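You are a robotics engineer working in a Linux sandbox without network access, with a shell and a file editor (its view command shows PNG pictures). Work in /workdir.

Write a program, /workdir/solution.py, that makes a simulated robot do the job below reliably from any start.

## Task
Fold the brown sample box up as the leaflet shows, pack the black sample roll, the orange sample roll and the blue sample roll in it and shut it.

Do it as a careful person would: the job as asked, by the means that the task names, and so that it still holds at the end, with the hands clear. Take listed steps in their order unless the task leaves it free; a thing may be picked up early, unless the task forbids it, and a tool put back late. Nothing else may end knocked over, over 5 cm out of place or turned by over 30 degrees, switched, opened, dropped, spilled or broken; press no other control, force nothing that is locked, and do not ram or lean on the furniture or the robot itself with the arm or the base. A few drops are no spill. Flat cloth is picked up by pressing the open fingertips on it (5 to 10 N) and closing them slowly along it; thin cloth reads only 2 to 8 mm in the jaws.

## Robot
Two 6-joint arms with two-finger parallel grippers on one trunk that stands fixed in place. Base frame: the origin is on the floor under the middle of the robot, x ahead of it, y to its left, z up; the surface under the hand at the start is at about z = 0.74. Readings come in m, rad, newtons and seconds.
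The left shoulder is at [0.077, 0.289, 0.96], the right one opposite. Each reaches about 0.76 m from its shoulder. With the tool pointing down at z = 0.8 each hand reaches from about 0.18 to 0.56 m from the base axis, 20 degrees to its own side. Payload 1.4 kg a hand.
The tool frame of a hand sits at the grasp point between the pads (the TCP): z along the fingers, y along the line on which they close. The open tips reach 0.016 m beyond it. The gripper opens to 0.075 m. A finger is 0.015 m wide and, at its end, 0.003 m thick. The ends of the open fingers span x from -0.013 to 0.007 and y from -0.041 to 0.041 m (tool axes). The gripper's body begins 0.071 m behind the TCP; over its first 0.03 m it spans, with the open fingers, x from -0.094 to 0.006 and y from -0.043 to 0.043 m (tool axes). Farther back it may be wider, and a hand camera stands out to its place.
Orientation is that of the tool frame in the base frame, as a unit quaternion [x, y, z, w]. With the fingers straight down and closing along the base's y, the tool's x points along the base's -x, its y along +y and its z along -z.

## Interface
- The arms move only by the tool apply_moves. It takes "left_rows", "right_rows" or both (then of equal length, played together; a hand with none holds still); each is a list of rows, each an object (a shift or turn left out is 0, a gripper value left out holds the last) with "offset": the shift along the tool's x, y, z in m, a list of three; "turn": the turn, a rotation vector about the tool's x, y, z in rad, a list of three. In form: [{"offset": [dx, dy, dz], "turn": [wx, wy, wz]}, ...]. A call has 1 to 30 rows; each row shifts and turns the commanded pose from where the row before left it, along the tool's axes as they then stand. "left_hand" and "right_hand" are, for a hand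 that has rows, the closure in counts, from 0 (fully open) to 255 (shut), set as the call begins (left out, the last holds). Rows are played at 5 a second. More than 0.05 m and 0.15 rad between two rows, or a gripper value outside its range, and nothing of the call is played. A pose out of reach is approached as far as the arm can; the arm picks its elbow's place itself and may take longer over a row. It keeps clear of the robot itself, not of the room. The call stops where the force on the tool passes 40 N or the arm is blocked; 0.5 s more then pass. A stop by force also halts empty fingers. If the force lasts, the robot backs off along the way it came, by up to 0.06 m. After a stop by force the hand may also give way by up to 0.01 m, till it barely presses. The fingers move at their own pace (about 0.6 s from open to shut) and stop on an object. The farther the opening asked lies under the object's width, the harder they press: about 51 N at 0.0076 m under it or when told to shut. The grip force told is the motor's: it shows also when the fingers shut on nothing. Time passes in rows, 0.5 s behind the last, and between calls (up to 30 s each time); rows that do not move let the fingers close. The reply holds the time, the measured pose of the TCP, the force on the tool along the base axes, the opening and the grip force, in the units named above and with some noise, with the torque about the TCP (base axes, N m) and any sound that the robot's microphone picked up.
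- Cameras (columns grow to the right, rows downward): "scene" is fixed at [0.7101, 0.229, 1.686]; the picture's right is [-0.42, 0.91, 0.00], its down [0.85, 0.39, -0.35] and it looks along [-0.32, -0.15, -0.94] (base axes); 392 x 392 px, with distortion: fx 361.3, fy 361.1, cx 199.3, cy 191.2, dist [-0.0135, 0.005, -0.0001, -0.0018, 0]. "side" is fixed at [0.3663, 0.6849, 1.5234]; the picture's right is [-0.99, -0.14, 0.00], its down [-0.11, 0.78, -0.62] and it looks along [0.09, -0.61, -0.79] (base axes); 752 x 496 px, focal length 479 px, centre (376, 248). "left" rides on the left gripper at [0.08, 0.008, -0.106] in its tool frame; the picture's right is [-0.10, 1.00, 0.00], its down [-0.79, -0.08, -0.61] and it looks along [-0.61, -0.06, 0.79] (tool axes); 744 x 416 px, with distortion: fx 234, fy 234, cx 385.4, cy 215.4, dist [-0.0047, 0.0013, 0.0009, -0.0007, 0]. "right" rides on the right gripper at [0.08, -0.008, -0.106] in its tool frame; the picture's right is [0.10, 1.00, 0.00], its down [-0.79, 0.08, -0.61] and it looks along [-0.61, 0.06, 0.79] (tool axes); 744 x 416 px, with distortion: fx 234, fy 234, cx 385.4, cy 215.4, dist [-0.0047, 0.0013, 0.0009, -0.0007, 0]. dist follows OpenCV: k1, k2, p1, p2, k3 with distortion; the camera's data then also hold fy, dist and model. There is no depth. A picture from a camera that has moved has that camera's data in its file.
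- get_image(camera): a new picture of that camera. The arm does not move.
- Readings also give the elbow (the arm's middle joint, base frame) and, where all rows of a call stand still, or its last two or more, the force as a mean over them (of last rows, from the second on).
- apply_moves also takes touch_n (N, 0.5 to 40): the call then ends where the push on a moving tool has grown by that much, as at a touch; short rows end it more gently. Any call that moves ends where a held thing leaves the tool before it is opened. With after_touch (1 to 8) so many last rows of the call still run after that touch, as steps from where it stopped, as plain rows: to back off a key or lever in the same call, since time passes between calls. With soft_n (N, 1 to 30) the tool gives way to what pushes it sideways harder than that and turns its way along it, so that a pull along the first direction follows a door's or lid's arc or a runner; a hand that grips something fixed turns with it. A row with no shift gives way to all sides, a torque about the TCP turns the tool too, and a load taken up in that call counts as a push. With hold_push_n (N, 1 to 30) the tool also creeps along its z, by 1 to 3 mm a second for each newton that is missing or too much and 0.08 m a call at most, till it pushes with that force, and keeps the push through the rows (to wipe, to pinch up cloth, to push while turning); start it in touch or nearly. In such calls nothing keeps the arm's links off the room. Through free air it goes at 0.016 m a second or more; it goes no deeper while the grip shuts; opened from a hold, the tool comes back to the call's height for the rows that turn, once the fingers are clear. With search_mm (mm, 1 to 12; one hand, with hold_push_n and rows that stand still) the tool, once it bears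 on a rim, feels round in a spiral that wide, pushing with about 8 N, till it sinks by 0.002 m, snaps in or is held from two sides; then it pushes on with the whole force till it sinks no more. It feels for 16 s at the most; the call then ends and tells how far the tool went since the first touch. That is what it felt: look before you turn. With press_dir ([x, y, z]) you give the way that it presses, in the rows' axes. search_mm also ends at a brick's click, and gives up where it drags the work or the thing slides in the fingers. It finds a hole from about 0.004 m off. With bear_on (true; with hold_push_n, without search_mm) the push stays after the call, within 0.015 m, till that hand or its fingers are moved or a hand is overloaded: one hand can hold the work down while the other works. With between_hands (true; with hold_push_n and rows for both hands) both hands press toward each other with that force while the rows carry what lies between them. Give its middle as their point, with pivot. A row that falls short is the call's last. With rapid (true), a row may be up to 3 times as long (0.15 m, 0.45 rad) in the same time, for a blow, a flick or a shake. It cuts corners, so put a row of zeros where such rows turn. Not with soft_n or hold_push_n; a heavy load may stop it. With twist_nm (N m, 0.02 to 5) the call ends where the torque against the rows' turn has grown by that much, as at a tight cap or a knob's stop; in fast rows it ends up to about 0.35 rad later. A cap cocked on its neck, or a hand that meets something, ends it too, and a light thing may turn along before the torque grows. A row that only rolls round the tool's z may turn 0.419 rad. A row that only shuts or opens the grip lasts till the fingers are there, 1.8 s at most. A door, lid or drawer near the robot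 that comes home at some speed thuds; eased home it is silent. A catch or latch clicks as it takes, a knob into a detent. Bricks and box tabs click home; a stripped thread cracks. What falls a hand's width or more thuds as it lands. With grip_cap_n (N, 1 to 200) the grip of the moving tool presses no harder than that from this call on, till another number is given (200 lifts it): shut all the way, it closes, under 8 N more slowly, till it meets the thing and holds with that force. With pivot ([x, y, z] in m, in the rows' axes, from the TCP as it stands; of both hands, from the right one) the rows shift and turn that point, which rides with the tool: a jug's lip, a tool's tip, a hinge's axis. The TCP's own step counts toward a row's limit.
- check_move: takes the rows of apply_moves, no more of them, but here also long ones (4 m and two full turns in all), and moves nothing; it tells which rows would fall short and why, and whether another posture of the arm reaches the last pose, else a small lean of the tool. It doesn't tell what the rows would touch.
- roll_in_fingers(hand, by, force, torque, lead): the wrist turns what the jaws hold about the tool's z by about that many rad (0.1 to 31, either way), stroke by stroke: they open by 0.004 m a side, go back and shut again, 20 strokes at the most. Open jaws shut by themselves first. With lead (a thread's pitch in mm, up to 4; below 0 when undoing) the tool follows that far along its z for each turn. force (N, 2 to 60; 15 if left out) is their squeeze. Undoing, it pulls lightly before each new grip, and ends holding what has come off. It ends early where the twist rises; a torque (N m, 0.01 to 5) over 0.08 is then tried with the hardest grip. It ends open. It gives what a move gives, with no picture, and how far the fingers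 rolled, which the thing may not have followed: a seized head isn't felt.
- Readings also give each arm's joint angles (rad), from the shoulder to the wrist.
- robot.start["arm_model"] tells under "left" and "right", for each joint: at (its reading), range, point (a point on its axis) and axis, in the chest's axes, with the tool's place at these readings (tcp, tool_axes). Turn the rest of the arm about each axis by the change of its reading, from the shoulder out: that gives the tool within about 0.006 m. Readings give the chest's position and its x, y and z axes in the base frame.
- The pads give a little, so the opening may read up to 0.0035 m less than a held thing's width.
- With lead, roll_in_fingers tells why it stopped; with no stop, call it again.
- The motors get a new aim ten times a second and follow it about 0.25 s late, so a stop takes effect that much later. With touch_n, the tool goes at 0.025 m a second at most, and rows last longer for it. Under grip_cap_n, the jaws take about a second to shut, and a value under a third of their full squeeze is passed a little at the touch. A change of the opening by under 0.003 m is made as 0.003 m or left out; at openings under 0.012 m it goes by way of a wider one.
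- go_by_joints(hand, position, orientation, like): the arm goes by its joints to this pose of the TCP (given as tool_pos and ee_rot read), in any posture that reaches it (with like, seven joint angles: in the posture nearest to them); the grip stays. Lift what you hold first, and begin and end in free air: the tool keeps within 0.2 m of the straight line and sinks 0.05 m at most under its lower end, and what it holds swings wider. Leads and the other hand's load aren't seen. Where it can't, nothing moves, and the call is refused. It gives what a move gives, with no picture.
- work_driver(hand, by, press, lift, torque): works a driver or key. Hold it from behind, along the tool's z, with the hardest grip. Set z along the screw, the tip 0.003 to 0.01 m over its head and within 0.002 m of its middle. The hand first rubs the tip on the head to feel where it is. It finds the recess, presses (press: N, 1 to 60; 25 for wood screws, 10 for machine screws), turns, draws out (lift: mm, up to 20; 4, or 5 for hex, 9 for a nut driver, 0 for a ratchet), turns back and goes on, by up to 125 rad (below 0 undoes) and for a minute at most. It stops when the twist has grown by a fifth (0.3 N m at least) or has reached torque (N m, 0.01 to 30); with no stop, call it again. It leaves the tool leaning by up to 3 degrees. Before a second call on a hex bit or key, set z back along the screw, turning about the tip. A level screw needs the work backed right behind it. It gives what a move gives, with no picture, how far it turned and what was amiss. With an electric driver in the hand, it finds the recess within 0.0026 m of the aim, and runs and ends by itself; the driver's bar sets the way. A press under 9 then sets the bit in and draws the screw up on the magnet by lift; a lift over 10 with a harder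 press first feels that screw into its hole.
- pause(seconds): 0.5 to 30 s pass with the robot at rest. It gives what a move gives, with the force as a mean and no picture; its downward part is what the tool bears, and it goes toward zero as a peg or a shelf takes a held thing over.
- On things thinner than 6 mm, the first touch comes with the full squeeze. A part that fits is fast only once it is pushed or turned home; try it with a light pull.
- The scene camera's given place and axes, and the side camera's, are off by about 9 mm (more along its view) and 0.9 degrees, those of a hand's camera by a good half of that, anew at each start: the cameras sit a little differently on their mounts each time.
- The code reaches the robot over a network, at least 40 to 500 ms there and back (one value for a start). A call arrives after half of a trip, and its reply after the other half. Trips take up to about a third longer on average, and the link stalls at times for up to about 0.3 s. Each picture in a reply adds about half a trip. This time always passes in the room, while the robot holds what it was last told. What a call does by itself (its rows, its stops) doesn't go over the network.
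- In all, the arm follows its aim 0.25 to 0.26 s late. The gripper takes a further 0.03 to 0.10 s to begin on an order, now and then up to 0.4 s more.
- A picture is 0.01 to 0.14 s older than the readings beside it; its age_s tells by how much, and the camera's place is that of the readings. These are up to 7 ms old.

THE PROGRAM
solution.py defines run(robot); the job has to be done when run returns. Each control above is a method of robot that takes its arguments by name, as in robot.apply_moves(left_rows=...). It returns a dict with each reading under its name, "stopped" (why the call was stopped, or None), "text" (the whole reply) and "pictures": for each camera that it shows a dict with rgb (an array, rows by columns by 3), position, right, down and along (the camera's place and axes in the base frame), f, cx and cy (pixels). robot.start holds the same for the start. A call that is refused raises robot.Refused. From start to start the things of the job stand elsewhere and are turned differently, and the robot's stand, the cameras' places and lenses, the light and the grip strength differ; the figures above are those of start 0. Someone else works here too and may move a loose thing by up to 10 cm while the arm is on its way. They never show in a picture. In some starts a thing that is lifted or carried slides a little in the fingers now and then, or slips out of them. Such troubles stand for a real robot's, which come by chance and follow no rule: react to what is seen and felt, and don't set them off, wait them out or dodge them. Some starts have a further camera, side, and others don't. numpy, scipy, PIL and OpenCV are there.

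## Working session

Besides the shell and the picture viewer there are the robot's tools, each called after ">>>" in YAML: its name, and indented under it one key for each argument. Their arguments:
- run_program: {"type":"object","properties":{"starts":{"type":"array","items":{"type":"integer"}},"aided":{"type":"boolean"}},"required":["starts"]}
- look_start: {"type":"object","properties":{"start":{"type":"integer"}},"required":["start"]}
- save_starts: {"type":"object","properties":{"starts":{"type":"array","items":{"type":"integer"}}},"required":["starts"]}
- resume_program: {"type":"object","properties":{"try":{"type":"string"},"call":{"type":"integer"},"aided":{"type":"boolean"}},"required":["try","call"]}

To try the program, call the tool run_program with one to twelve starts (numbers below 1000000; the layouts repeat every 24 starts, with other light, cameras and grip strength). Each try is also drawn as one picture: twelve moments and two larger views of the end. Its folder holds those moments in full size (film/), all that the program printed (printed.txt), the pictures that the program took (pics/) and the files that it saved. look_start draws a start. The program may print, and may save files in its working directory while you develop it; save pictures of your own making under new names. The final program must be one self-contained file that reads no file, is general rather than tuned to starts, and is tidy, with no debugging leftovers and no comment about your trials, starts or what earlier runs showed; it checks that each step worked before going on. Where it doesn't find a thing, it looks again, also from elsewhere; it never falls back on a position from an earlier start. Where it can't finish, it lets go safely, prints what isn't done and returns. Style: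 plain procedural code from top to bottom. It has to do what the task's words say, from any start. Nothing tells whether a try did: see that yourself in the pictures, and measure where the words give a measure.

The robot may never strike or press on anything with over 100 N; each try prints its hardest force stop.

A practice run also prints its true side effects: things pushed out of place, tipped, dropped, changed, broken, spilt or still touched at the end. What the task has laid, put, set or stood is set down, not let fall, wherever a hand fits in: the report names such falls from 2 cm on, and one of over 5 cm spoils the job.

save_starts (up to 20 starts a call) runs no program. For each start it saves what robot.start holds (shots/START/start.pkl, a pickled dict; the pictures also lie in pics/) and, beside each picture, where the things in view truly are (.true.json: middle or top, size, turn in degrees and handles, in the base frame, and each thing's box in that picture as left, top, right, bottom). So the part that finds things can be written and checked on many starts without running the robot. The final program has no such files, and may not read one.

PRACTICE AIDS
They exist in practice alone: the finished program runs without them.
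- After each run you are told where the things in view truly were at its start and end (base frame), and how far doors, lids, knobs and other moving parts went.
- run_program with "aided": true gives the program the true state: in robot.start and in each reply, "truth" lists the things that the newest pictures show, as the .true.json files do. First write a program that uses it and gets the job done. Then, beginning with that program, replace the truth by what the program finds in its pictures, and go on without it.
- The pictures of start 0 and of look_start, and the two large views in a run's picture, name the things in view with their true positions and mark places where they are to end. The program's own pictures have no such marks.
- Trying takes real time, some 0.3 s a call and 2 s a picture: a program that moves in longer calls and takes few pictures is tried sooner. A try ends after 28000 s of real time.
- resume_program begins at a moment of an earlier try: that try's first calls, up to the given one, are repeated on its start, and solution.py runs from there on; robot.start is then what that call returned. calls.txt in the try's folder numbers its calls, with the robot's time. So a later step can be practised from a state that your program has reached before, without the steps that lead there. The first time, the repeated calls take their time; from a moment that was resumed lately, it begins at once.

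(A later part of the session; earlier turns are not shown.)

```bash
cd /workdir && for s in 4 18 11; do echo "=== $s"; cut -c1-175 runs/069_start$s/out.txt | sed -n '/== 6/,/== 7/p' | head -26; done; for s in 2 7 14 16; do echo "=== $s"; cut -c1-175 runs/069_start$s/out.txt | sed -n '/== 6/,/== 7/p' | head -8; done
```

```text
=== 4
249 t542 == 6 raise the front wall a0 cpu45: LS88 RS88 LFE86 RFE85 LBE89/91 RBE87 FW29/34 LID0?/-3 box[315,38,48] e[3,7,1]
256 t559  hold_down  box[314,39,49] e[-1,-11,2] tip[2,48,-1] w0.0 F[1,5,33]
Trouble when trying to roll the inner wall over: the pinch did not bring the inner wall to the front wall
283 t596  let_all_go FW59/31 WT24/-1 IW7/-0 box[303,33,56] tilt26 e[16,15,-6]
Trouble when trying to roll the inner wall over: no camera shows the box
291 t626  let_all_go LS82/88 LFE82/86 FW57/31 WT23/-1 IW7/-0 box[312,-301,4] tilt29 e[7,349,46]
Trouble when trying to roll the inner wall over: no camera shows the box
The job is not done: I could not roll the inner wall over, nor any step after that.
299 t650  let_all_go LS82/88 FW57/31 WT23/-1 IW7/-0 box[312,-301,4] tilt29 e[7,349,46]
END step 7 t652 LS82/88 RS89 LFE82/86 RFE86/84 LBE89 RBE87 FW57/31 WT23/-1 IW7/-0 LID-0?/-3
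=== 18
271 t585 == 6 raise the front wall a1 cpu47: LS73 RS88 LFE85 RFE86 LBE75/89 RBE89/92 FW28/32 box[417,89,9] e[-8,5,-1]
278 t600  hold_down LBE75/88 box[417,89,9] e[-8,1,-3] tip[-5,35,1] w0.0 F[-3,1,26]
Trouble when trying to roll the inner wall over: the pinch did not bring the inner wall to the front wall
305 t638  let_all_go LS86/73 LFE89/85 LBE75/87 FW89/30 WT36/-0 IW118/0 box[400,74,10] e[7,18,-1]
309 t646  survey LS87/73 LBE75/87 FW89/30 WT36/-0 IW118/0 box[315,-301,1] tilt24 e[37,46,1]
   poor way overlook left 8 -1.49
Trouble when trying to roll the inner wall over: the left hand did not get where it was sent
315 t665  let_all_go LS87/73 LBE75/87 FW89/30 WT35/-0 IW121/0 box[286,-310,-5] tilt53 e[66,55,7]
Trouble when trying to roll the inner wall over: no camera shows the box
The job is not done: I could not roll the inner wall over, nor any step after that.
323 t687  let_all_go LS88/73 LBE75/87 FW89/30 WT35/-0 IW121/0 box[283,-309,-4] tilt54 e[69,54,6]
END step 7 t690 LS88/73 RS88 LFE89/85 RFE89/86 LBE75/87 RBE89/92 FW89/30 WT35/-0 IW121/0
=== 11
304 t635 == 6 raise the front wall a0 cpu54: LS82 RS82 LFE86 RFE85 LBE90 RBE89 FW30/34 BW5 box[408,86,11] e[3,10,-1]
311 t652  hold_down  box[408,86,11] e[3,-10,-3] tip[-6,36,0] w0.0 F[-1,-1,26]
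Trouble when trying to roll the inner wall over: the inner wall does not pass the ears
337 t689  let_all_go LS89/82 FW53/31 WT47/-0 box[397,122,3] e[21,-29,7]
340 t696  survey LS89/82 IW2/14 box[397,122,3] e[-6,7,1]
343 t704  overlook FW53/44 WT47/21 IW2/25 box[397,122,3] e[10,2,-4] tip[-10,-52,141] w75.0 F[-1,1,0]
349 t718  hold_down WT47/-3 box[397,122,3] e[0,-16,-2] tip[-5,31,4] w0.0 F[0,1,27]
Trouble when trying to roll the inner wall over: the pinch did not bring the inner wall to the front wall
370 t749  let_all_go LS84/89 WT28/-6 box[373,114,2] tilt13 e[35,14,0]
   | 372 ap  heard: thud
373 t757  survey LS84/89 WT28/9 IW-1/10 box[368,54,9] e[-4,-9,0]
376 t767  overlook WT28/14 IW-1/10 box[368,54,9] e[4,-9,-2] tip[-4,-55,136] w74.7 F[4,-4,1]
386 t792  take LS WT28/44 IW-1/65 box[367,56,10] e[-2,6,0] tip[-83,-30,17] w2.1 F[1,0,0]
387 t795  carry_for WT28/44 IW-1/65 box[401,97,10] e[2,8,0] tip[-85,-31,21] w2.1 F[-3,-3,0]
390 t797  let_go WT28/42 IW-1/65 box[401,97,11] e[-3,12,0] tip[-87,-38,59] w30.0 F[0,-1,-2]
397 t814  hold_down WT28/42 IW-1/65 box[401,97,11] e[2,-14,-3] tip[-4,32,1] w0.0 F[0,0,24]
   | 429 ap  heard: click, click
431 t864  press_wall_top LS91 RS88 LFE90 RFE90 FW90 WT80/73 IW101/107 box[403,99,12] e[2,2,-2] tip[-37,-77,23] w9.1 F[-2,-1,4]
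437 t876  overlook  box[404,99,12] e[8,-6,-1] tip[-60,-73,132] w74.7 F[1,-1,0]
437 t876 == 7 roll the inner wall over a2 cpu78: LS91/89 RS88 LFE90 RFE90 LBE90 RBE89 FW89 WT80 IW99 BW5 box[404,99,12] e[8,-6,-1]
=== 2
322 t685 == 6 raise the front wall a0 cpu72: LS88 RS89 LFE85 RFE85 LBE89 RBE89 FW21/24 BW0/3 LID0?/-3 box[391,52,7] e[-10,1,2]
329 t700  hold_down  box[391,52,7] e[6,2,2] tip[-6,35,1] w0.0 F[-1,1,27]
   | 366 ap  heard: click, click
368 t754  press_wall_top LFE90 RFE90 FW90 WT80/73 IW100/107 box[393,54,7] e[-3,-2,2] tip[-38,-79,19] w9.2 F[-2,0,1]
374 t764  overlook FW89/94 box[395,54,7] e[0,0,2] tip[-5,-55,118] w75.0 F[2,-2,0]
374 t764 == 7 roll the inner wall over a0 cpu75: LS90 RS90 LFE90 RFE90 LBE89 RBE89 FW89 WT80 IW98 BW0/3 LID0/-4 box[395,54,7] e[0,0,2]
=== 7
269 t569 == 6 raise the front wall a0 cpu48: LS86 RS86/88 LFE85 RFE85 LBE89 RBE90 FW28/31 box[396,26,9] e[-5,6,2]
277 t585  hold_down  box[396,26,9] e[-5,-4,-1] tip[-5,37,1] w0.0 F[0,1,26]
   | 316 ap  heard: click, click
318 t640  press_wall_top RS90 LFE90 RFE90 FW90 WT80/73 IW100/107 box[400,24,10] e[-6,-4,-1] tip[-40,-77,21] w9.0 F[-1,0,3]
324 t651  overlook  box[401,26,10] e[-2,-2,-1] tip[-36,-54,124] w74.9 F[2,-3,1]
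324 t651 == 7 roll the inner wall over a0 cpu51: LS88 RS90 LFE90 RFE90 LBE89 RBE90 FW89 WT80 IW98 box[401,26,10] e[-2,-2,-1]
=== 14
312 t662 == 6 raise the front wall a0 cpu52: LS86 RS88 LFE85 RFE86 LBE89 RBE89 FW29 LID0?/-3 box[403,43,8] e[2,-1,2]
320 t680  hold_down  box[403,43,8] e[3,-3,0] tip[-6,36,-1] w0.0 F[-1,1,25]
   | 353 ap  heard: click, click
355 t731  press_wall_top LS90 LFE90 RFE90 FW90 WT81/73 IW100/107 box[403,43,9] e[-4,-1,0] tip[-40,-86,15] w9.0 F[-1,0,1]
361 t742  overlook  box[403,44,9] e[-3,-3,0] tip[-1,-49,118] w74.9 F[0,0,0]
361 t742 == 7 roll the inner wall over a0 cpu55: LS90 RS90 LFE90 RFE90 LBE89 RBE89 FW89 WT80 IW98/100 LID0/-3 box[403,44,9] e[-3,-3,0]
=== 16
266 t547 == 6 raise the front wall a0 cpu41: LS88 RS88 LFE86 RFE85 LBE89 RBE89 FW18/21 BW0/3 box[402,28,9] e[-4,8,1]
274 t563  hold_down  box[402,28,9] e[0,-14,0] tip[-7,38,-3] w0.0 F[1,2,24]
   | 309 ap  heard: click, click
311 t610  press_wall_top LFE90 RFE90 FW90 WT80/73 IW100/107 box[406,30,10] e[-2,-11,1] tip[-38,-77,19] w9.0 F[-1,0,3]
317 t622  overlook  box[407,30,10] e[-1,-12,1] tip[-34,-50,127] w74.8 F[0,0,-1]
317 t622 == 7 roll the inner wall over a0 cpu44: LS90 RS90 LFE90 RFE90 LBE89 RBE89 FW89 WT80 IW98 LID0/-3 box[407,30,10] e[-1,-12,1]
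```

```bash
cd /workdir && for s in 2 7 11 14 16; do echo "=== $s"; cut -c1-185 runs/069_start$s/out.txt | grep -E "== (8|9|10|11) " | sed 's/LS.*IW[0-9?/]*//' ; cut -c1-175 runs/069_start$s/out.txt | sed -n '/== 14/,$p' | tail -n +2| head -16; done
```

```text
=== 2
408 t845 == 8 raise the back wall a0 cpu79:  BW42 box[395,59,8] e[8,3,2]
484 t1043 == 9 fold the lid's wings in a0 cpu107:  BW43/41 LW89 RW88? box[433,55,9] e[13,6,3]
505 t1105 == 10 fold the lid's flap in a0 cpu111:  BW43/39 FL82/84 LW89 RW88/85 box[433,60,9] e[16,3,2]
525 t1171 == 11 stand the lid up a0 cpu116:  BW45 LID13/11 FL82 LW89 RW88?/85 box[399,31,3] e[14,2,3]
653 t1351  push_lid BW91/46 LID86/14 FL40/83 box[401,25,3] e[15,16,3] tip[-2,-35,53] w0.0 F[2,0,9]
663 t1363  tuck_flap BW88/46 LID95/14 FL-62/83 box[396,59,4] e[20,-18,2] tip[-3,-25,43] w0.0 F[1,2,6]
667 t1404  leave_lid BW56/46 LID60/14 FL-20/83 box[399,52,4] e[17,-11,2]
674 t1417  overlook FL-20/83 box[399,52,4] e[5,-3,3] tip[-37,43,214] w75.0 F[2,-1,2]
To shut the lid did not work at once.
689 t1443  push_lid BW86/53 LID90/61 FL-21/83 box[403,58,10] e[-7,-8,-4] tip[-11,-24,37] w0.0 F[2,-2,1]
693 t1484  leave_lid BW87/53 LID92/61 FL-21/83 box[405,59,10] e[-9,-9,-4]
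700 t1497  overlook FL-20/83 box[405,59,10] e[7,-1,3] tip[-13,24,122] w74.7 F[-2,2,0]
700 t1497 == 15 shut the lid a1 cpu134: LS92 RS92 LFE90? RFE90? LBE89 RBE89 FW89? WT81/78 IW98/100 BW86 LID92 FL-20/83 LW89 RW88 box[405,59,10] e[7,-1,3]
END step 15 t1503 LS92 RS92 LFE90 RFE90? LBE89 RBE89 FW89? WT81/78 IW98?/100 BW86 LID92 FL-20/83 LW89 RW88
=== 7
358 t733 == 8 raise the back wall a0 cpu54:  BW44/40 box[399,28,11] e[-7,-4,-2]
433 t928 == 9 fold the lid's wings in a0 cpu84:  BW45/42 LW89 RW86? box[423,44,9] e[-3,0,-1]
454 t989 == 10 fold the lid's flap in a0 cpu88:  BW36/33 FL83 LW89/91 RW86 box[423,45,9] e[-8,0,-1]
471 t1048 == 11 stand the lid up a0 cpu90:  BW47 LID13 FL83 LW88 RW86? box[423,44,9] e[-2,2,-1]
581 t1205  push_lid BW91/47 LID78/13 box[425,38,9] e[-12,8,-1] tip[0,-32,71] w0.0 F[-2,5,17]
   | 593 ap  right hand out of reach, approached as far as the arm can: row 2 (row 2: the arm would meet the other arm; short by 0.004 m and 0.017 rad)
   | 595 ap  right hand out of reach, approached as far as the arm can: row 10 (row 10: the arm would meet the other arm; short by 0.005 m and 0.017 rad)
Trouble when trying to shut the lid: it found no way there; nothing moved
602 t1232  let_all_go BW82/47 LID68/13 FL67/83 box[415,76,14] e[-2,-30,-6]
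Trouble when trying to shut the lid: the right hand did not get where it was sent
608 t1245  let_all_go BW51/47 LID51/13 FL68/83 box[415,76,14] e[-2,-30,-6]
Trouble when trying to shut the lid: the right hand did not get where it was sent
The job is not done: I could not shut the lid, nor any step after that.
614 t1254  let_all_go LID51/13 FL68/83 box[415,76,14] e[-2,-30,-6]
620 t1262  let_all_go LID51/13 FL68/83 box[415,76,14] e[-2,-30,-6]
END step 15 t1265 LS88 RS90? LFE90 RFE90? LBE88/91 RBE89 FW89 WT80/78 IW98?/100 BW51/47 LID51/13 FL68/83 LW86/91 RW87
=== 11
472 t961 == 8 raise the back wall a0 cpu82:  BW41/38 FL2/4 box[400,106,13] e[5,-18,-3]
547 t1162 == 9 fold the lid's wings in a0 cpu112:  BW41/40 LW88/85 RW87?/92 box[427,19,12] e[7,-17,-3]
569 t1225 == 10 fold the lid's flap in a0 cpu115:  BW44/40 FL77 LW88/86 RW87/91 box[429,19,11] e[4,-14,-3]
586 t1286 == 11 stand the lid up a0 cpu118:  BW47 LID12/9 FL77 LW88/86 RW87?/91 box[429,17,11] e[9,-18,-2]
696 t1448  push_lid BW90/46 LID79/10 FL72/77 box[429,8,10] e[-2,10,-1] tip[-3,-34,52] w0.0 F[-1,2,5]
712 t1467  tuck_flap BW89/46 LID80/10 FL93/77 box[434,17,13] e[-7,1,-4] tip[4,-30,54] w0.0 F[0,2,3]
716 t1509  leave_lid BW89/46 LID93/10 FL87/77 box[431,18,13] e[-4,0,-4]
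723 t1523  overlook FL87/77 box[431,18,13] e[2,-10,-2] tip[0,40,131] w75.0 F[-1,1,0]
723 t1523 == 15 shut the lid a0 cpu127: LS90 RS89/92 LFE90? RFE90? LBE90 RBE90 FW89? WT80/78 IW99 BW89 LID93/88 FL87/77 LW87/91 RW87 box[431,18,13] e[2,-10,-2]
END step 15 t1529 LS90 RS89?/92 LFE90 RFE90? LBE90 RBE90 FW89 WT80/78 IW99 BW89 LID93/88 FL87/77 LW87/91 RW87?
=== 14
396 t827 == 8 raise the back wall a0 cpu58:  BW39/37 LID2 box[403,45,8] e[2,-4,1]
473 t1031 == 9 fold the lid's wings in a0 cpu85:  BW39 LID3 LW86 RW88? box[426,30,8] e[8,-1,1]
497 t1100 == 10 fold the lid's flap in a0 cpu90:  BW36/33 LID2 FL82 LW86 RW88 box[426,34,8] e[8,-5,0]
514 t1161 == 11 stand the lid up a0 cpu92:  BW47/45 LID13 FL82/80 LW86 RW88? box[425,33,8] e[8,-2,0]
629 t1332  push_lid BW90/43 LID80/14 FL70/80 box[425,28,8] e[3,11,0] tip[-4,-33,62] w0.0 F[-6,6,16]
   | 644 ap  right hand out of reach, approached as far as the arm can: row 2 (row 2: the arm would meet the other arm; short by 0.003 m and 0.017 rad)
Trouble when trying to shut the lid: it found no way there; nothing moved
651 t1361  let_all_go BW87/43 LID88/14 FL27/80 box[417,57,9] e[11,-18,-1]
657 t1370  survey BW86/46 LID88/8 FL27/80 box[417,57,9] e[1,18,96]
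661 t1396   LOOK True q[0.62, 0.49, 0.49, 0.55, 0.61] BW86/99 LID88/83 FL27/80 box[417,57,9] e[0,8,90] tip[13,27,129] w74.9 F[2,1,0]
661 t1396  overlook BW86/99 LID88/83 FL27/80 box[417,57,9] e[0,8,90] tip[13,27,129] w74.9 F[2,1,0]
661 t1396 == 15 shut the lid a1 cpu119: LS90 RS90/92 LFE90? RFE90? LBE89 RBE89 FW89? WT80/78 IW98/100 BW86/99 LID88/83 FL27/80 LW87 RW87 box[417,57,9] e[0,8,90]
END step 15 t1405 LS90 RS90?/92 LFE90 RFE90? LBE89 RBE89 FW89 WT80/78 IW98?/100 BW86/99 LID88/83 FL27/80 LW87 RW87
=== 16
350 t699 == 8 raise the back wall a0 cpu48:  BW41/39 box[408,37,10] e[4,-14,1]
426 t890 == 9 fold the lid's wings in a0 cpu75:  BW42 LW90 RW87?/89 box[456,48,13] e[7,-11,1]
448 t950 == 10 fold the lid's flap in a0 cpu79:  BW41/39 FL78 LW90 RW87 box[456,50,13] e[9,-7,1]
468 t1016 == 11 stand the lid up a0 cpu84:  BW47/45 LID11 FL78 LW90 RW87? box[393,20,3] e[6,-12,2]
566 t1150   LOOK True q[0.7, 0.69, 0.61, 0.66, 0.6]  box[393,21,3] e[-11,2,2] tip[3,243,199] w0.0 F[-1,-1,1]
577 t1164  push_lid BW92/46 LID83/10 FL57/79 box[393,16,4] e[-11,7,1] tip[-1,-37,48] w0.0 F[-3,2,4]
581 t1206  leave_lid BW88/46 LID81/10 FL62/79 box[393,16,4] e[-11,7,1]
588 t1218  overlook LID81/89 FL62/79 box[393,16,4] e[-2,-8,1] tip[-7,49,129] w74.5 F[4,-4,1]
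588 t1218 == 15 shut the lid a0 cpu93: LS90 RS90/92 LFE90? RFE90? LBE90 RBE89 FW89? WT80/79 IW98/100 BW88/85 LID81/89 FL62/79 LW90/92 RW87 box[393,16,4] e[-2,-8,1]
END step 15 t1224 LS90? RS90?/92 LFE90 RFE90 LBE90 RBE89 FW89 WT80/79 IW98/100 BW88/85 LID81/89 FL62/79 LW90/92 RW87?
```

```bash
cd /workdir && python3 tools/lg.py 69:2 640 663 left BW,LID,FL | cut -c1-150; python3 tools/lg.py 69:2 654 663 right BW,LID,FL | cut -c1-150; echo 11; python3 tools/lg.py 69:11 690 697 left BW,LID,FL | cut -c1-150; python3 tools/lg.py 69:11 697 712 right BW,LID,FL | cut -c1-150; echo 7;  python3 tools/lg.py 69:7 574 582 left BW,LID,FL | cut -c1-150;  python3 tools/lg.py 69:7 582 596 right BW,LID,FL | cut -c1-150;
```

```text
640 s [-23,240,202] [-1,10,-47] r [-29,235,204] c [-20,241,203] w0 F [0,0,0] B [400,32,3] BW46 LID13 FL82 
641 look: seen-true [9,6,-1] [-1,2,3] tips [-7,3,-2] q0.91
642 s [1,216,135] [0,10,-48] r [-2,219,132] c [0,215,135] w0 F [-1,1,1] B [400,32,3] BW46 LID13 FL82 
643 s [-2,143,153] [0,9,-45] r [-1,147,151] c [-1,143,156] w0 F [2,2,1] B [400,32,3] BW60 LID14 FL82 
644 s [-3,110,158] [0,9,-38] r [0,113,155] c [-1,109,163] w0 F [1,1,-1] B [400,32,3] BW70 LID16 FL82 
645 s [-1,80,162] [0,10,-34] r [3,90,160] c [0,78,163] w0 F [-5,1,-1] B [401,25,3] BW76 LID18 FL82 
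646 s [-2,50,157] [0,10,-29] r [4,60,154] c [0,48,158] w0 F [-5,3,-1] B [400,25,3] BW85 LID20 FL82 
647 s [-1,27,146] [0,10,-25] r [4,37,144] c [0,24,146] w0 F [-1,2,0] B [401,25,3] BW91 LID25 FL82 
648 s [-2,4,132] [0,10,-22] r [4,15,130] c [-1,4,130] w0 F [1,0,1] B [401,25,3] BW91 LID38 FL82 
649 s [-2,-13,113] [0,9,-23] r [4,-3,111] c [-1,-13,109] w0 F [-1,0,2] B [401,25,3] BW91 LID52 FL82 
650 s [-2,-27,90] [0,9,-22] r [4,-17,88] c [-2,-24,84] w0 F [0,1,1] B [401,25,3] BW91 LID66 FL82 
651 s [-2,-34,67] [0,9,-22] r [3,-24,65] c [-3,-31,58] w0 F [0,2,5] B [401,25,3] BW91 LID78 FL81 
652 s [-2,-34,66] [0,10,-22] r [3,-24,64] c [-5,-30,35] w0 F [-2,5,14] B [401,25,3] BW91 LID78 FL81 
653 s [-2,-35,53] [0,9,-22] r [3,-26,51] c [-9,-23,27] w0 F [2,0,9] B [401,25,3] BW91 LID86 FL40 
654 s [-2,-35,51] [0,9,-22] r [3,-25,49] c [-9,-23,27] w0 F [0,0,6] B [401,25,3] BW91 LID87 FL-11 
655 s [-2,-35,50] [0,9,-22] r [3,-25,48] c [-9,-23,27] w0 F [0,2,6] B [401,25,3] BW89 LID88 FL-41 
656 s [-2,-33,48] [0,9,-22] r [3,-24,46] c [-9,-23,27] w0 F [0,1,6] B [401,25,3] BW88 LID92 FL-65 
657 s [-2,-33,48] [0,9,-22] r [3,-23,46] c [-9,-23,27] w0 F [1,1,6] B [401,25,3] BW86 LID93 FL-66 
658 s [-2,-32,47] [0,9,-21] r [4,-23,45] c [-9,-23,27] w0 F [1,2,6] B [400,26,3] BW86 LID93 FL-66 
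659 s [-2,-30,47] [1,9,-21] r [4,-25,45] c [-9,-23,27] w0 F [0,1,7] B [400,29,3] BW86 LID93 FL-69 
660 s [-2,-29,46] [1,9,-21] r [4,-25,44] c [-9,-23,27] w0 F [1,3,8] B [400,31,2] BW86 LID94 FL-77 
661 s [-3,-26,44] [1,9,-20] r [4,-40,42] c [-9,-23,27] w0 F [0,1,6] B [397,49,3] BW88 LID94 FL-87 
662 s [-3,-25,43] [1,9,-20] r [4,-50,41] c [-9,-23,27] w0 F [0,0,4] B [396,59,4] BW88 LID95 FL-62 
663 s [-3,-25,43] [1,9,-20] r [4,-50,40] c [-9,-23,27] w0 F [1,2,6] B [396,59,4] BW88 LID95 FL-62 
654 s [-2,-104,38] [0,0,33] r [-1,-96,31] c [0,-97,50] w0 F [0,-1,-3] B [401,25,3] BW91 LID87 FL-11 
655 s [-1,-97,51] [0,-1,35] r [-1,-88,44] c [1,-90,63] w0 F [0,-1,-2] B [401,25,3] BW89 LID88 FL-41 
656 s [-1,-87,54] [0,-1,35] r [-1,-77,47] c [1,-78,63] w0 F [1,-2,-3] B [401,25,3] BW88 LID92 FL-65 
657 s [0,-85,55] [0,-1,35] r [-1,-76,48] c [1,-70,68] w0 F [1,-3,-4] B [401,25,3] BW86 LID93 FL-66 
658 s [-1,-84,54] [0,-1,35] r [-1,-75,47] c [1,-62,72] w0 F [-2,-5,-1] B [400,26,3] BW86 LID93 FL-66 
659 s [-1,-80,54] [1,0,36] r [-1,-75,47] c [0,-55,77] w0 F [1,-5,-3] B [400,29,3] BW86 LID93 FL-69 
660 s [-1,-77,55] [0,0,36] r [0,-74,48] c [-1,-47,82] w0 F [1,-5,-3] B [400,31,2] BW86 LID94 FL-77 
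661 s [-4,-59,65] [1,0,41] r [-3,-73,57] c [-1,-40,87] w0 F [2,-2,-3] B [397,49,3] BW88 LID94 FL-87 
662 s [-4,-33,88] [5,2,47] r [-5,-55,80] c [-3,-33,92] w0 F [0,-1,-1] B [396,59,4] BW88 LID95 FL-62 
663 s [2,-88,64] [1,0,38] r [2,-112,57] c [1,-90,63] w0 F [2,1,0] B [396,59,4] BW88 LID95 FL-62 
11
690 s [1,39,152] [0,10,-27] r [0,53,160] c [-1,36,152] w0 F [-1,2,2] B [428,8,10] BW87 LID19 FL77 
691 s [1,19,138] [0,9,-22] r [0,33,148] c [-1,14,137] w0 F [3,0,0] B [428,8,10] BW90 LID26 FL77 
692 s [0,4,125] [0,9,-22] r [0,16,136] c [-2,1,123] w0 F [-2,3,1] B [428,8,10] BW90 LID36 FL77 
693 s [-1,-14,106] [0,9,-22] r [0,-2,117] c [-2,-15,102] w0 F [-2,3,1] B [428,8,10] BW91 LID50 FL77 
694 s [-2,-26,82] [0,9,-22] r [2,-15,94] c [-2,-26,78] w0 F [-1,1,1] B [428,8,10] BW90 LID64 FL77 
695 s [-3,-33,57] [0,9,-22] r [2,-24,70] c [-2,-32,53] w0 F [-3,3,2] B [428,8,10] BW90 LID77 FL77 
696 s [-3,-34,52] [0,9,-22] r [2,-25,65] c [-3,-32,39] w0 F [-1,2,5] B [429,8,10] BW90 LID79 FL72 
697 s [-3,-34,53] [0,9,-22] r [2,-24,65] c [-3,-32,39] w0 F [-2,2,6] B [429,8,10] BW90 LID79 FL72 
697 s [-5,-98,42] [0,-1,35] r [-2,-84,38] c [0,-97,50] w0 F [-3,0,-3] B [429,8,10] BW90 LID79 FL72 
698 s [-3,-99,44] [0,-1,34] r [0,-84,40] c [5,-96,58] w0 F [5,0,-3] B [429,8,10] BW92 LID79 FL67 
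699 s [-3,-102,46] [0,-1,34] r [-2,-87,42] c [8,-94,65] w0 F [-5,-1,-3] B [429,8,11] BW92 LID79 FL61 
700 s [-2,-99,45] [-1,0,33] r [-1,-84,41] c [8,-82,65] w0 F [1,-2,-3] B [430,8,11] BW92 LID79 FL66 
701 s [-1,-96,45] [0,0,33] r [-1,-82,41] c [8,-73,69] w0 F [-1,-4,-4] B [430,8,11] BW92 LID79 FL68 
702 s [0,-93,44] [0,0,33] r [-1,-78,40] c [7,-64,74] w0 F [3,-5,-4] B [431,8,11] BW91 LID79 FL75 
703 s [1,-89,45] [1,0,34] r [-1,-74,41] c [6,-55,78] w0 F [-9,-6,-4] B [432,8,11] BW91 LID78 FL82 
704 s [2,-85,47] [1,1,34] r [-2,-70,43] c [5,-46,83] w0 F [-8,-5,-6] B [433,8,12] BW91 LID77 FL90 
705 s [-1,-67,57] [1,0,38] r [-5,-53,52] c [4,-37,87] w0 F [1,-5,-5] B [433,9,12] BW88 LID80 FL128 
706 s [-1,-64,56] [1,0,39] r [-5,-51,51] c [2,-28,92] w0 F [-8,-7,-5] B [433,10,12] BW87 LID82 FL129 
707 s [1,-61,56] [2,1,39] r [-5,-50,51] c [0,-20,97] w0 F [-8,-8,-5] B [434,12,13] BW86 LID83 FL129 
708 s [3,-60,57] [2,2,39] r [-4,-48,52] c [-2,-11,103] w0 F [1,-8,-6] B [434,12,13] BW85 LID83 FL130 
709 s [3,-57,57] [2,2,40] r [-4,-48,52] c [-4,-3,108] w0 F [2,-11,-7] B [434,15,13] BW86 LID83 FL130 
710 s [4,-53,58] [3,2,40] r [-4,-47,52] c [-6,5,113] w0 F [-3,-10,-7] B [434,18,13] BW86 LID83 FL130 
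711 s [4,-48,59] [3,3,41] r [-4,-46,53] c [-9,12,119] w0 F [-1,-10,-7] B [433,21,14] BW86 LID83 FL131 
712 s [1,-91,59] [1,1,36] r [-8,-84,55] c [8,-94,65] w0 F [-3,0,0] B [434,17,13] BW89 LID80 FL93 
7
574 s [-1,28,148] [0,10,-25] r [-7,40,137] c [-1,26,146] w0 F [-4,4,-1] B [425,38,9] BW91 LID25 FL83 
575 s [0,6,136] [0,10,-22] r [-7,18,124] c [-2,6,130] w0 F [1,2,1] B [425,38,9] BW91 LID38 FL83 
576 s [0,-12,115] [0,10,-22] r [-8,1,103] c [-3,-9,108] w0 F [-3,4,2] B [425,38,9] BW91 LID52 FL83 
577 s [-1,-25,92] [0,10,-22] r [-9,-12,80] c [-4,-21,83] w0 F [1,1,2] B [425,38,9] BW91 LID67 FL83 
578 s [0,-32,73] [0,10,-22] r [-9,-18,60] c [-5,-28,57] w0 F [-4,3,5] B [425,38,9] BW91 LID78 FL83 
579 s [0,-32,71] [0,10,-22] r [-9,-18,59] c [-9,-25,31] w0 F [0,5,16] B [425,38,9] BW91 LID78 FL82 
580 s [0,-32,71] [0,9,-22] r [-9,-18,58] c [-14,-18,24] w0 F [-5,8,17] B [425,38,9] BW91 LID78 FL81 
581 s [0,-32,71] [0,9,-22] r [-9,-18,58] c [-14,-18,24] w0 F [-2,5,17] B [425,38,9] BW91 LID78 FL80 
582 s [0,-32,71] [0,9,-23] r [-9,-18,58] c [-14,-18,24] w0 F [-1,5,16] B [425,38,9] BW91 LID79 FL79 
582 s [-4,-98,48] [0,-1,35] r [-4,-84,45] c [0,-97,50] w0 F [2,0,0] B [425,38,9] BW91 LID79 FL79 
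583 s [-1,-97,50] [0,0,35] r [-1,-83,48] c [4,-96,52] w0 F [-2,-1,1] B [425,38,9] BW91 LID79 FL78 
584 s [0,-91,52] [0,0,35] r [-1,-77,50] c [4,-84,53] w0 F [4,-1,-1] B [425,38,9] BW91 LID79 FL74 
585 s [0,-90,52] [0,0,35] r [-2,-76,49] c [4,-75,57] w0 F [-1,-3,0] B [425,38,9] BW91 LID79 FL74 
586 s [0,-89,53] [0,0,35] r [-1,-75,51] c [4,-66,61] w0 F [-2,-6,0] B [425,38,9] BW91 LID79 FL74 
587 s [0,-88,53] [0,0,35] r [-1,-74,51] c [4,-57,66] w0 F [0,-8,0] B [425,38,9] BW91 LID79 FL74 
588 s [1,-87,54] [0,0,35] r [-1,-73,51] c [3,-49,70] w0 F [0,-8,1] B [425,38,9] BW91 LID79 FL74 
589 s [0,-87,54] [0,0,35] r [-1,-73,51] c [2,-40,75] w0 F [-2,-11,-1] B [425,38,9] BW91 LID79 FL74 
590 s [1,-85,55] [0,0,35] r [-1,-71,52] c [1,-32,80] w0 F [-1,-12,0] B [425,38,9] BW91 LID79 FL75 
591 s [1,-85,54] [0,0,35] r [-1,-70,52] c [0,-23,85] w0 F [-2,-14,1] B [425,38,9] BW91 LID80 FL75 
592 s [1,-82,55] [1,1,36] r [-1,-69,52] c [-2,-15,90] w0 F [-7,-15,0] B [425,39,10] BW89 LID81 FL73 
593 s [3,-80,56] [1,1,36] r [-1,-68,54] c [-3,-7,95] w0 F [0,-14,0] B [425,40,10] BW86 LID84 FL69 
594 s [2,-86,54] [0,0,35] r [-1,-74,52] c [3,-80,56] w0 F [-2,-1,0] B [425,40,10] BW86 LID84 FL67 
595 s [3,-77,60] [1,1,37] r [-1,-65,57] c [-5,1,101] w0 F [-5,-15,0] B [425,40,10] BW86 LID85 FL67 
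```

```bash
cd /workdir && python3 tools/lg.py 69:4 258 284 right FW,WT,IW,LFE,RFE | cut -c1-150; echo 18; python3 tools/lg.py 69:18 281 305 right FW,WT,IW,LFE,RFE,LS | cut -c1-160; echo 11;  python3 tools/lg.py 69:11 316 333 right FW,WT,IW,LFE,RFE | cut -c1-150; echo GOOD16; python3 tools/lg.py 69:16 279 300 right FW,WT,IW,LFE,RFE | cut -c1-150
```

```text
258 s [-44,-214,87] [2,25,19] r [-46,-213,84] c [-46,-213,83] w50 F [1,0,1] B [314,39,49] LFE86 RFE85 FW29 
259 look: seen-true [11,2,-5] [0,-1,1] tips [-8,-1,6] q0.92
260 s [-33,-207,21] [0,25,20] r [-30,-204,18] c [-36,-205,18] w50 F [0,-1,2] B [314,39,49] LFE86 RFE85 FW29 
261 s [-36,-205,17] [0,25,20] r [-32,-203,13] c [-39,-203,14] w50 F [-4,3,2] B [314,39,49] LFE86 RFE85 FW29 
262 s [-34,-184,17] [0,25,20] r [-31,-181,14] c [-36,-180,18] w50 F [3,-2,1] B [314,39,49] LFE86 RFE85 FW29 
263 s [-32,-171,35] [0,25,27] r [-29,-169,32] c [-34,-169,35] w50 F [1,-1,-1] B [314,39,49] LFE86 RFE85 FW41 WT3 
264 s [-31,-152,50] [1,25,28] r [-29,-150,47] c [-36,-144,54] w50 F [3,-5,-1] B [314,39,49] LFE86 RFE85 FW53 WT5 IW4 
265 s [-31,-124,63] [0,26,25] r [-29,-122,60] c [-40,-112,63] w50 F [3,-4,-1] B [314,39,49] LFE88 RFE88 FW76 WT6 IW5 
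266 s [-31,-104,65] [0,26,20] r [-29,-102,62] c [-44,-85,62] w50 F [2,-4,1] B [314,39,49] LFE90 RFE90 FW91 WT10 IW7 
267 s [-31,-94,63] [0,26,14] r [-29,-92,60] c [-51,-72,51] w50 F [0,-4,4] B [314,39,49] LFE91 RFE91 FW91 WT29 IW12 
268 s [-31,-85,52] [0,25,8] r [-30,-83,49] c [-57,-70,38] w50 F [-3,-2,3] B [314,39,49] LFE91 RFE91 FW91 WT63 IW12 
269 s [-32,-85,48] [0,25,7] r [-30,-82,45] c [-67,-77,23] w50 F [1,-1,7] B [314,39,49] LFE91 RFE91 FW91 WT72 IW11 
270 s [-32,-85,45] [0,26,7] r [-30,-82,41] c [-62,-77,23] w50 F [1,-2,5] B [314,39,49] LFE92 RFE91 FW91 WT81 IW11 
271 s [-32,-84,41] [0,25,6] r [-30,-82,38] c [-60,-77,21] w50 F [0,-1,4] B [314,39,49] LFE91 RFE91 FW91 WT89 IW11 
272 s [-32,-85,39] [0,26,5] r [-30,-82,36] c [-60,-76,18] w50 F [3,-3,5] B [314,39,49] LFE91 RFE91 FW91 WT94 IW11 
273 s [-33,-84,36] [0,26,5] r [-31,-81,33] c [-72,-75,8] w50 F [1,-1,7] B [314,39,49] LFE90 RFE90 FW91 WT98 IW14 
274 s [-33,-82,34] [0,25,5] r [-31,-79,31] c [-67,-75,8] w50 F [-1,-2,8] B [314,39,49] LFE90 RFE90 FW91 WT98 IW16 
275 s [-51,-71,16] [0,22,6] r [-48,-69,13] c [-79,-74,-1] w50 F [0,3,3] B [314,39,49] LFE89 RFE89 FW85 WT94 IW23 
276 s [-58,-76,6] [0,20,3] r [-56,-73,3] c [-74,-73,-15] w50 F [-3,-4,16] B [314,39,49] LFE87 RFE87 FW64 WT53 IW11 
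277 s [-56,-83,9] [0,20,0] r [-52,-81,6] c [-36,-83,9] w5 F [-4,-1,8] B [314,39,48] LFE90 RFE90 FW90 WT7 
278 s [-56,-83,9] [0,20,0] r [-52,-81,6] c [-36,-83,9] w5 F [-6,0,8] B [314,39,48] LFE90 RFE90 FW90 WT7 
279 s [-57,-84,9] [0,20,0] r [-53,-82,7] c [-56,-83,9] w5 F [0,-3,-2] B [314,39,48] LFE90 RFE90 FW90 WT7 
280 s [-57,-84,9] [0,20,0] r [-53,-82,6] c [-56,-83,9] w5 F [-2,-1,0] B [314,39,48] LFE90 RFE90 FW90 WT7 
281 s [-57,-84,9] [0,20,0] r [-53,-82,6] c [-56,-83,9] w5 F [-1,0,0] B [314,39,48] LFE90 RFE90 FW90 WT7 
282 s [-56,-84,9] [0,20,0] r [-54,-92,6] c [-56,-83,9] w25 F [0,0,0] B [307,47,48] LFE86 RFE87 FW59 WT23 IW7 
283 s [-72,-82,79] [0,20,0] r [-69,-76,76] c [-72,-83,81] w25 F [0,0,-2] B [303,33,56] LFE84 RFE86 FW59 WT24 IW7 
284 s [-72,-82,79] [0,20,0] r [-68,-77,76] c [-72,-83,81] w25 F [0,0,-1] B [303,33,56] LFE84 RFE86 FW59 WT24 IW7 
18
281 look: seen-true [-6,4,9] [0,-2,0] tips [8,0,-14] q0.90
282 s [-36,-205,17] [0,25,20] r [-30,-197,17] c [-36,-205,18] w50 F [-1,0,3] B [417,89,9] LS73 LFE85 RFE86 FW28 
283 s [-36,-199,16] [-2,25,17] r [-30,-192,15] c [-36,-180,18] w50 F [-3,-6,6] B [417,89,9] LS73 LFE85 RFE86 FW28 
284 s [-32,-176,29] [-1,26,27] r [-27,-167,30] c [-32,-167,36] w50 F [2,-3,2] B [417,89,9] LS73 LFE85 RFE86 FW35 
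285 s [-31,-152,50] [0,26,28] r [-26,-143,50] c [-32,-144,56] w50 F [0,-1,-2] B [417,89,9] LS73 LFE85 RFE86 FW52 WT6 IW5 
286 s [-31,-124,62] [0,27,26] r [-27,-115,62] c [-36,-114,68] w50 F [2,-1,-1] B [417,89,9] LS73 LFE85 RFE88 FW74 WT7 IW6 
287 s [-31,-102,67] [0,26,21] r [-27,-94,66] c [-38,-88,68] w50 F [-2,-5,0] B [417,89,9] LS73 LFE92 RFE91 FW91 WT9 IW7 
288 s [-32,-89,65] [0,26,15] r [-26,-83,64] c [-44,-79,56] w50 F [-3,-5,4] B [417,89,8] LS74 LFE97 RFE111 FW92 WT28 IW12 
289 s [-33,-82,61] [0,26,9] r [-27,-77,60] c [-51,-81,39] w50 F [-3,-5,8] B [417,90,8] LS74 LFE101 RFE112 FW92 WT42 IW18 
290 s [-34,-82,59] [0,26,9] r [-28,-77,58] c [-63,-95,27] w50 F [0,-4,10] B [417,90,8] LS75 LFE101 RFE112 FW92 WT42 IW22 
291 s [-35,-80,54] [-1,25,9] r [-28,-76,53] c [-74,-102,18] w50 F [1,0,10] B [417,90,8] LS76 LFE100 RFE110 FW92 WT39 IW40 
292 s [-34,-80,50] [0,25,9] r [-28,-75,49] c [-68,-98,18] w50 F [-2,-3,10] B [417,90,8] LS76 LFE99 RFE109 FW92 WT37 IW54 
293 s [-34,-80,50] [0,25,8] r [-28,-75,49] c [-63,-94,19] w50 F [-3,-4,10] B [417,90,8] LS77 LFE99 RFE109 FW92 WT38 IW54 
294 s [-34,-80,49] [0,25,8] r [-28,-75,48] c [-73,-102,10] w50 F [1,-1,12] B [417,90,8] LS77 LFE100 RFE111 FW92 WT38 IW56 
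295 s [-35,-80,47] [0,25,8] r [-29,-75,45] c [-84,-109,1] w50 F [-1,-3,14] B [417,90,8] LS78 LFE99 RFE115 FW92 WT37 IW64 
296 s [-37,-82,42] [0,24,7] r [-31,-78,40] c [-96,-118,-10] w50 F [-2,-4,17] B [417,90,8] LS79 LFE95 RFE108 FW92 WT31 IW84 
297 s [-40,-71,30] [0,24,8] r [-33,-66,28] c [-89,-112,-10] w50 F [2,1,9] B [417,90,8] LS80 LFE93 RFE94 FW91 WT31 IW94 
298 s [-44,-71,12] [0,23,6] r [-37,-66,10] c [-83,-107,-16] w50 F [-3,0,13] B [417,89,8] LS82 LFE89 RFE89 FW88 WT34 IW99 
299 s [-42,-74,13] [1,24,4] r [-36,-61,10] c [-36,-83,9] w29 F [-4,-4,4] B [418,82,10] LS83 LFE89 RFE89 FW89 WT31 IW113 
300 s [-42,-74,13] [1,24,4] r [-36,-61,11] c [-36,-83,9] w29 F [-4,-5,6] B [418,82,10] LS83 LFE89 RFE89 FW89 WT30 IW114 
301 s [-42,-74,13] [1,23,4] r [-37,-62,11] c [-42,-74,13] w25 F [-3,-4,4] B [418,83,10] LS84 LFE89 RFE90 FW90 WT32 IW119 
302 s [-41,-72,14] [1,23,5] r [-37,-64,11] c [-42,-74,13] w19 F [0,-3,3] B [419,87,10] LS85 LFE90 RFE90 FW90 WT38 IW123 
303 s [-40,-71,14] [1,23,5] r [-37,-68,12] c [-42,-74,13] w12 F [1,-1,1] B [420,92,9] LS86 LFE90 RFE90 FW91 WT51 IW124 
304 s [-38,-74,14] [1,24,4] r [-37,-62,12] c [-42,-74,13] w24 F [1,0,2] B [422,84,10] LS86 LFE89 RFE89 FW89 WT36 IW118 
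305 s [-58,-82,77] [1,23,4] r [-37,-63,74] c [-55,-77,85] w24 F [0,-1,-3] B [400,74,10] LS86 LFE89 RFE89 FW89 WT36 IW118 
11
316 s [-35,-205,19] [0,25,20] r [-28,-199,19] c [-33,-203,17] w50 F [2,0,0] B [408,86,11] LFE86 RFE85 FW30 
317 s [-35,-204,18] [0,25,20] r [-28,-198,18] c [-35,-204,16] w50 F [-1,-1,1] B [408,86,11] LFE86 RFE85 FW30 
318 s [-38,-185,18] [0,25,19] r [-31,-179,18] c [-36,-180,18] w50 F [0,0,1] B [408,86,11] LFE86 RFE85 FW30 
319 s [-38,-171,29] [0,25,27] r [-30,-165,28] c [-32,-167,36] w50 F [1,0,-1] B [408,86,11] LFE86 RFE85 FW38 
320 s [-37,-151,49] [0,25,28] r [-30,-145,48] c [-32,-143,57] w50 F [-1,-2,-2] B [408,86,11] LFE86 RFE85 FW51 WT5 IW4 
321 s [-36,-125,61] [0,25,25] r [-30,-119,60] c [-36,-113,68] w50 F [-3,-3,-1] B [408,86,11] LFE86 RFE85 FW70 WT6 IW5 
322 s [-37,-101,66] [0,25,21] r [-30,-94,65] c [-39,-87,68] w50 F [-3,-5,2] B [408,86,11] LFE94 RFE93 FW91 WT8 IW6 
323 s [-37,-92,66] [0,25,15] r [-31,-84,64] c [-45,-78,55] w50 F [-5,-6,6] B [408,86,11] LFE118 RFE114 FW94 WT22 IW11 
324 s [-39,-81,55] [0,25,9] r [-31,-73,53] c [-52,-80,39] w50 F [-1,-2,6] B [408,86,11] LFE115 RFE115 FW94 WT64 IW11 
325 s [-40,-81,53] [0,24,8] r [-32,-73,51] c [-65,-93,22] w50 F [-4,-4,10] B [408,86,11] LFE115 RFE115 FW94 WT65 IW11 
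326 s [-40,-81,52] [0,24,8] r [-32,-73,50] c [-76,-101,11] w50 F [-1,-2,12] B [408,86,11] LFE115 RFE115 FW94 WT66 IW12 
327 s [-41,-81,51] [0,24,8] r [-33,-73,49] c [-88,-109,1] w50 F [0,-2,15] B [408,86,11] LFE115 RFE115 FW93 WT67 IW13 
328 s [-42,-81,50] [0,23,8] r [-34,-73,47] c [-100,-119,-8] w50 F [0,-3,18] B [408,86,11] LFE116 RFE116 FW93 WT68 IW14 
329 s [-42,-84,48] [-1,23,8] r [-34,-76,46] c [-108,-136,-14] w50 F [-2,-1,17] B [408,86,11] LFE116 RFE116 FW93 WT69 IW14 
330 s [-44,-86,46] [-1,23,7] r [-36,-79,43] c [-112,-150,-16] w50 F [0,2,22] B [408,86,11] LFE116 RFE116 FW93 WT71 IW14 
331 s [-45,-87,45] [-1,22,7] r [-36,-79,43] c [-116,-165,-18] w50 F [-2,1,22] B [408,86,11] LFE116 RFE116 FW92 WT72 IW14 
332 s [-46,-87,43] [-1,22,7] r [-37,-80,41] c [-116,-165,-18] w50 F [-1,2,22] B [408,86,11] LFE116 RFE117 FW92 WT78 IW14 
333 s [-38,-83,50] [-1,24,8] r [-30,-76,48] c [-46,-87,43] w50 F [-4,-2,3] B [408,86,11] LFE101 RFE110 FW91 WT84 IW8 
GOOD16
279 s [-36,-205,17] [0,25,20] r [-32,-202,16] c [-36,-206,15] w50 F [-1,0,1] B [402,28,9] LFE86 RFE85 FW18 
280 s [-36,-189,17] [-1,25,19] r [-32,-186,16] c [-36,-180,18] w49 F [-3,-4,6] B [402,28,9] LFE86 RFE85 FW17 
281 s [-35,-183,27] [-2,24,25] r [-33,-180,25] c [-33,-168,35] w50 F [-1,-6,1] B [402,28,9] LFE86 RFE85 FW26 
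282 s [-33,-160,51] [-1,26,27] r [-31,-156,50] c [-33,-145,55] w50 F [-1,-4,2] B [402,28,9] LFE86 RFE85 FW44 WT8 IW7 
283 s [-32,-123,63] [0,26,25] r [-32,-119,60] c [-36,-115,66] w50 F [-1,-2,0] B [402,28,9] LFE88 RFE88 FW74 WT7 IW6 
284 s [-33,-102,67] [0,26,20] r [-33,-98,64] c [-39,-89,67] w50 F [-1,-5,2] B [402,28,9] LFE90 RFE90 FW91 WT11 IW7 
285 s [-33,-90,65] [0,26,14] r [-33,-87,61] c [-45,-79,56] w50 F [-1,-6,5] B [402,28,9] LFE93 RFE93 FW91 WT33 IW12 
286 s [-33,-82,55] [0,26,9] r [-33,-79,51] c [-51,-80,42] w50 F [-1,-2,7] B [402,28,9] LFE93 RFE93 FW91 WT69 IW11 
287 s [-34,-81,50] [-1,25,8] r [-34,-79,46] c [-64,-92,28] w50 F [1,-1,7] B [402,28,9] LFE93 RFE93 FW91 WT80 IW10 
288 s [-35,-81,46] [0,25,7] r [-34,-78,42] c [-58,-89,27] w50 F [-3,-3,7] B [402,28,9] LFE93 RFE92 FW91 WT92 IW11 
289 s [-34,-79,44] [0,25,7] r [-33,-77,40] c [-56,-87,24] w50 F [-4,-3,8] B [402,28,9] LFE92 RFE92 FW91 WT96 IW11 
290 s [-35,-78,41] [0,25,7] r [-34,-76,37] c [-67,-93,15] w50 F [-3,-3,8] B [402,28,9] LFE92 RFE92 FW91 WT98 IW15 
291 s [-35,-74,38] [0,25,7] r [-34,-71,34] c [-61,-90,16] w50 F [0,-1,7] B [402,28,9] LFE92 RFE91 FW91 WT98 IW18 
292 s [-38,-73,31] [0,25,7] r [-37,-71,26] c [-72,-96,6] w50 F [2,2,5] B [402,28,9] LFE91 RFE91 FW91 WT98 IW29 
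293 s [-45,-69,17] [0,23,6] r [-43,-67,12] c [-66,-93,3] w50 F [-1,2,3] B [402,28,9] LFE90 RFE90 FW91 WT98 IW36 
294 s [-45,-68,14] [1,23,4] r [-43,-66,9] c [-60,-89,-6] w50 F [-5,-2,8] B [402,28,9] LFE90 RFE90 FW90 WT98 IW35 
295 s [-44,-68,14] [1,23,4] r [-42,-66,9] c [-55,-87,-5] w50 F [-4,-1,9] B [402,28,9] LFE90 RFE90 FW90 WT98 IW35 
296 s [-45,-68,14] [1,23,3] r [-43,-66,9] c [-65,-92,-12] w50 F [-3,-1,11] B [402,28,9] LFE90 RFE90 FW90 WT97 IW35 
297 s [-45,-68,13] [1,23,4] r [-43,-66,8] c [-76,-97,-19] w50 F [-2,1,18] B [402,28,9] LFE90 RFE90 FW89 WT98 IW35 
298 s [-42,-76,16] [0,23,2] r [-40,-76,11] c [-36,-83,9] w8 F [-2,0,4] B [402,29,9] LFE90 RFE90 FW90 WT71 IW109 
299 s [-42,-76,16] [0,23,2] r [-40,-76,11] c [-36,-83,9] w9 F [-4,-1,5] B [402,29,9] LFE90 RFE90 FW90 WT71 IW109 
300 s [-42,-76,19] [0,36,2] r [-39,-76,15] c [-36,-83,15] w9 F [-3,0,9] B [402,29,9] LFE90 RFE90 FW90 WT72 IW108 
```

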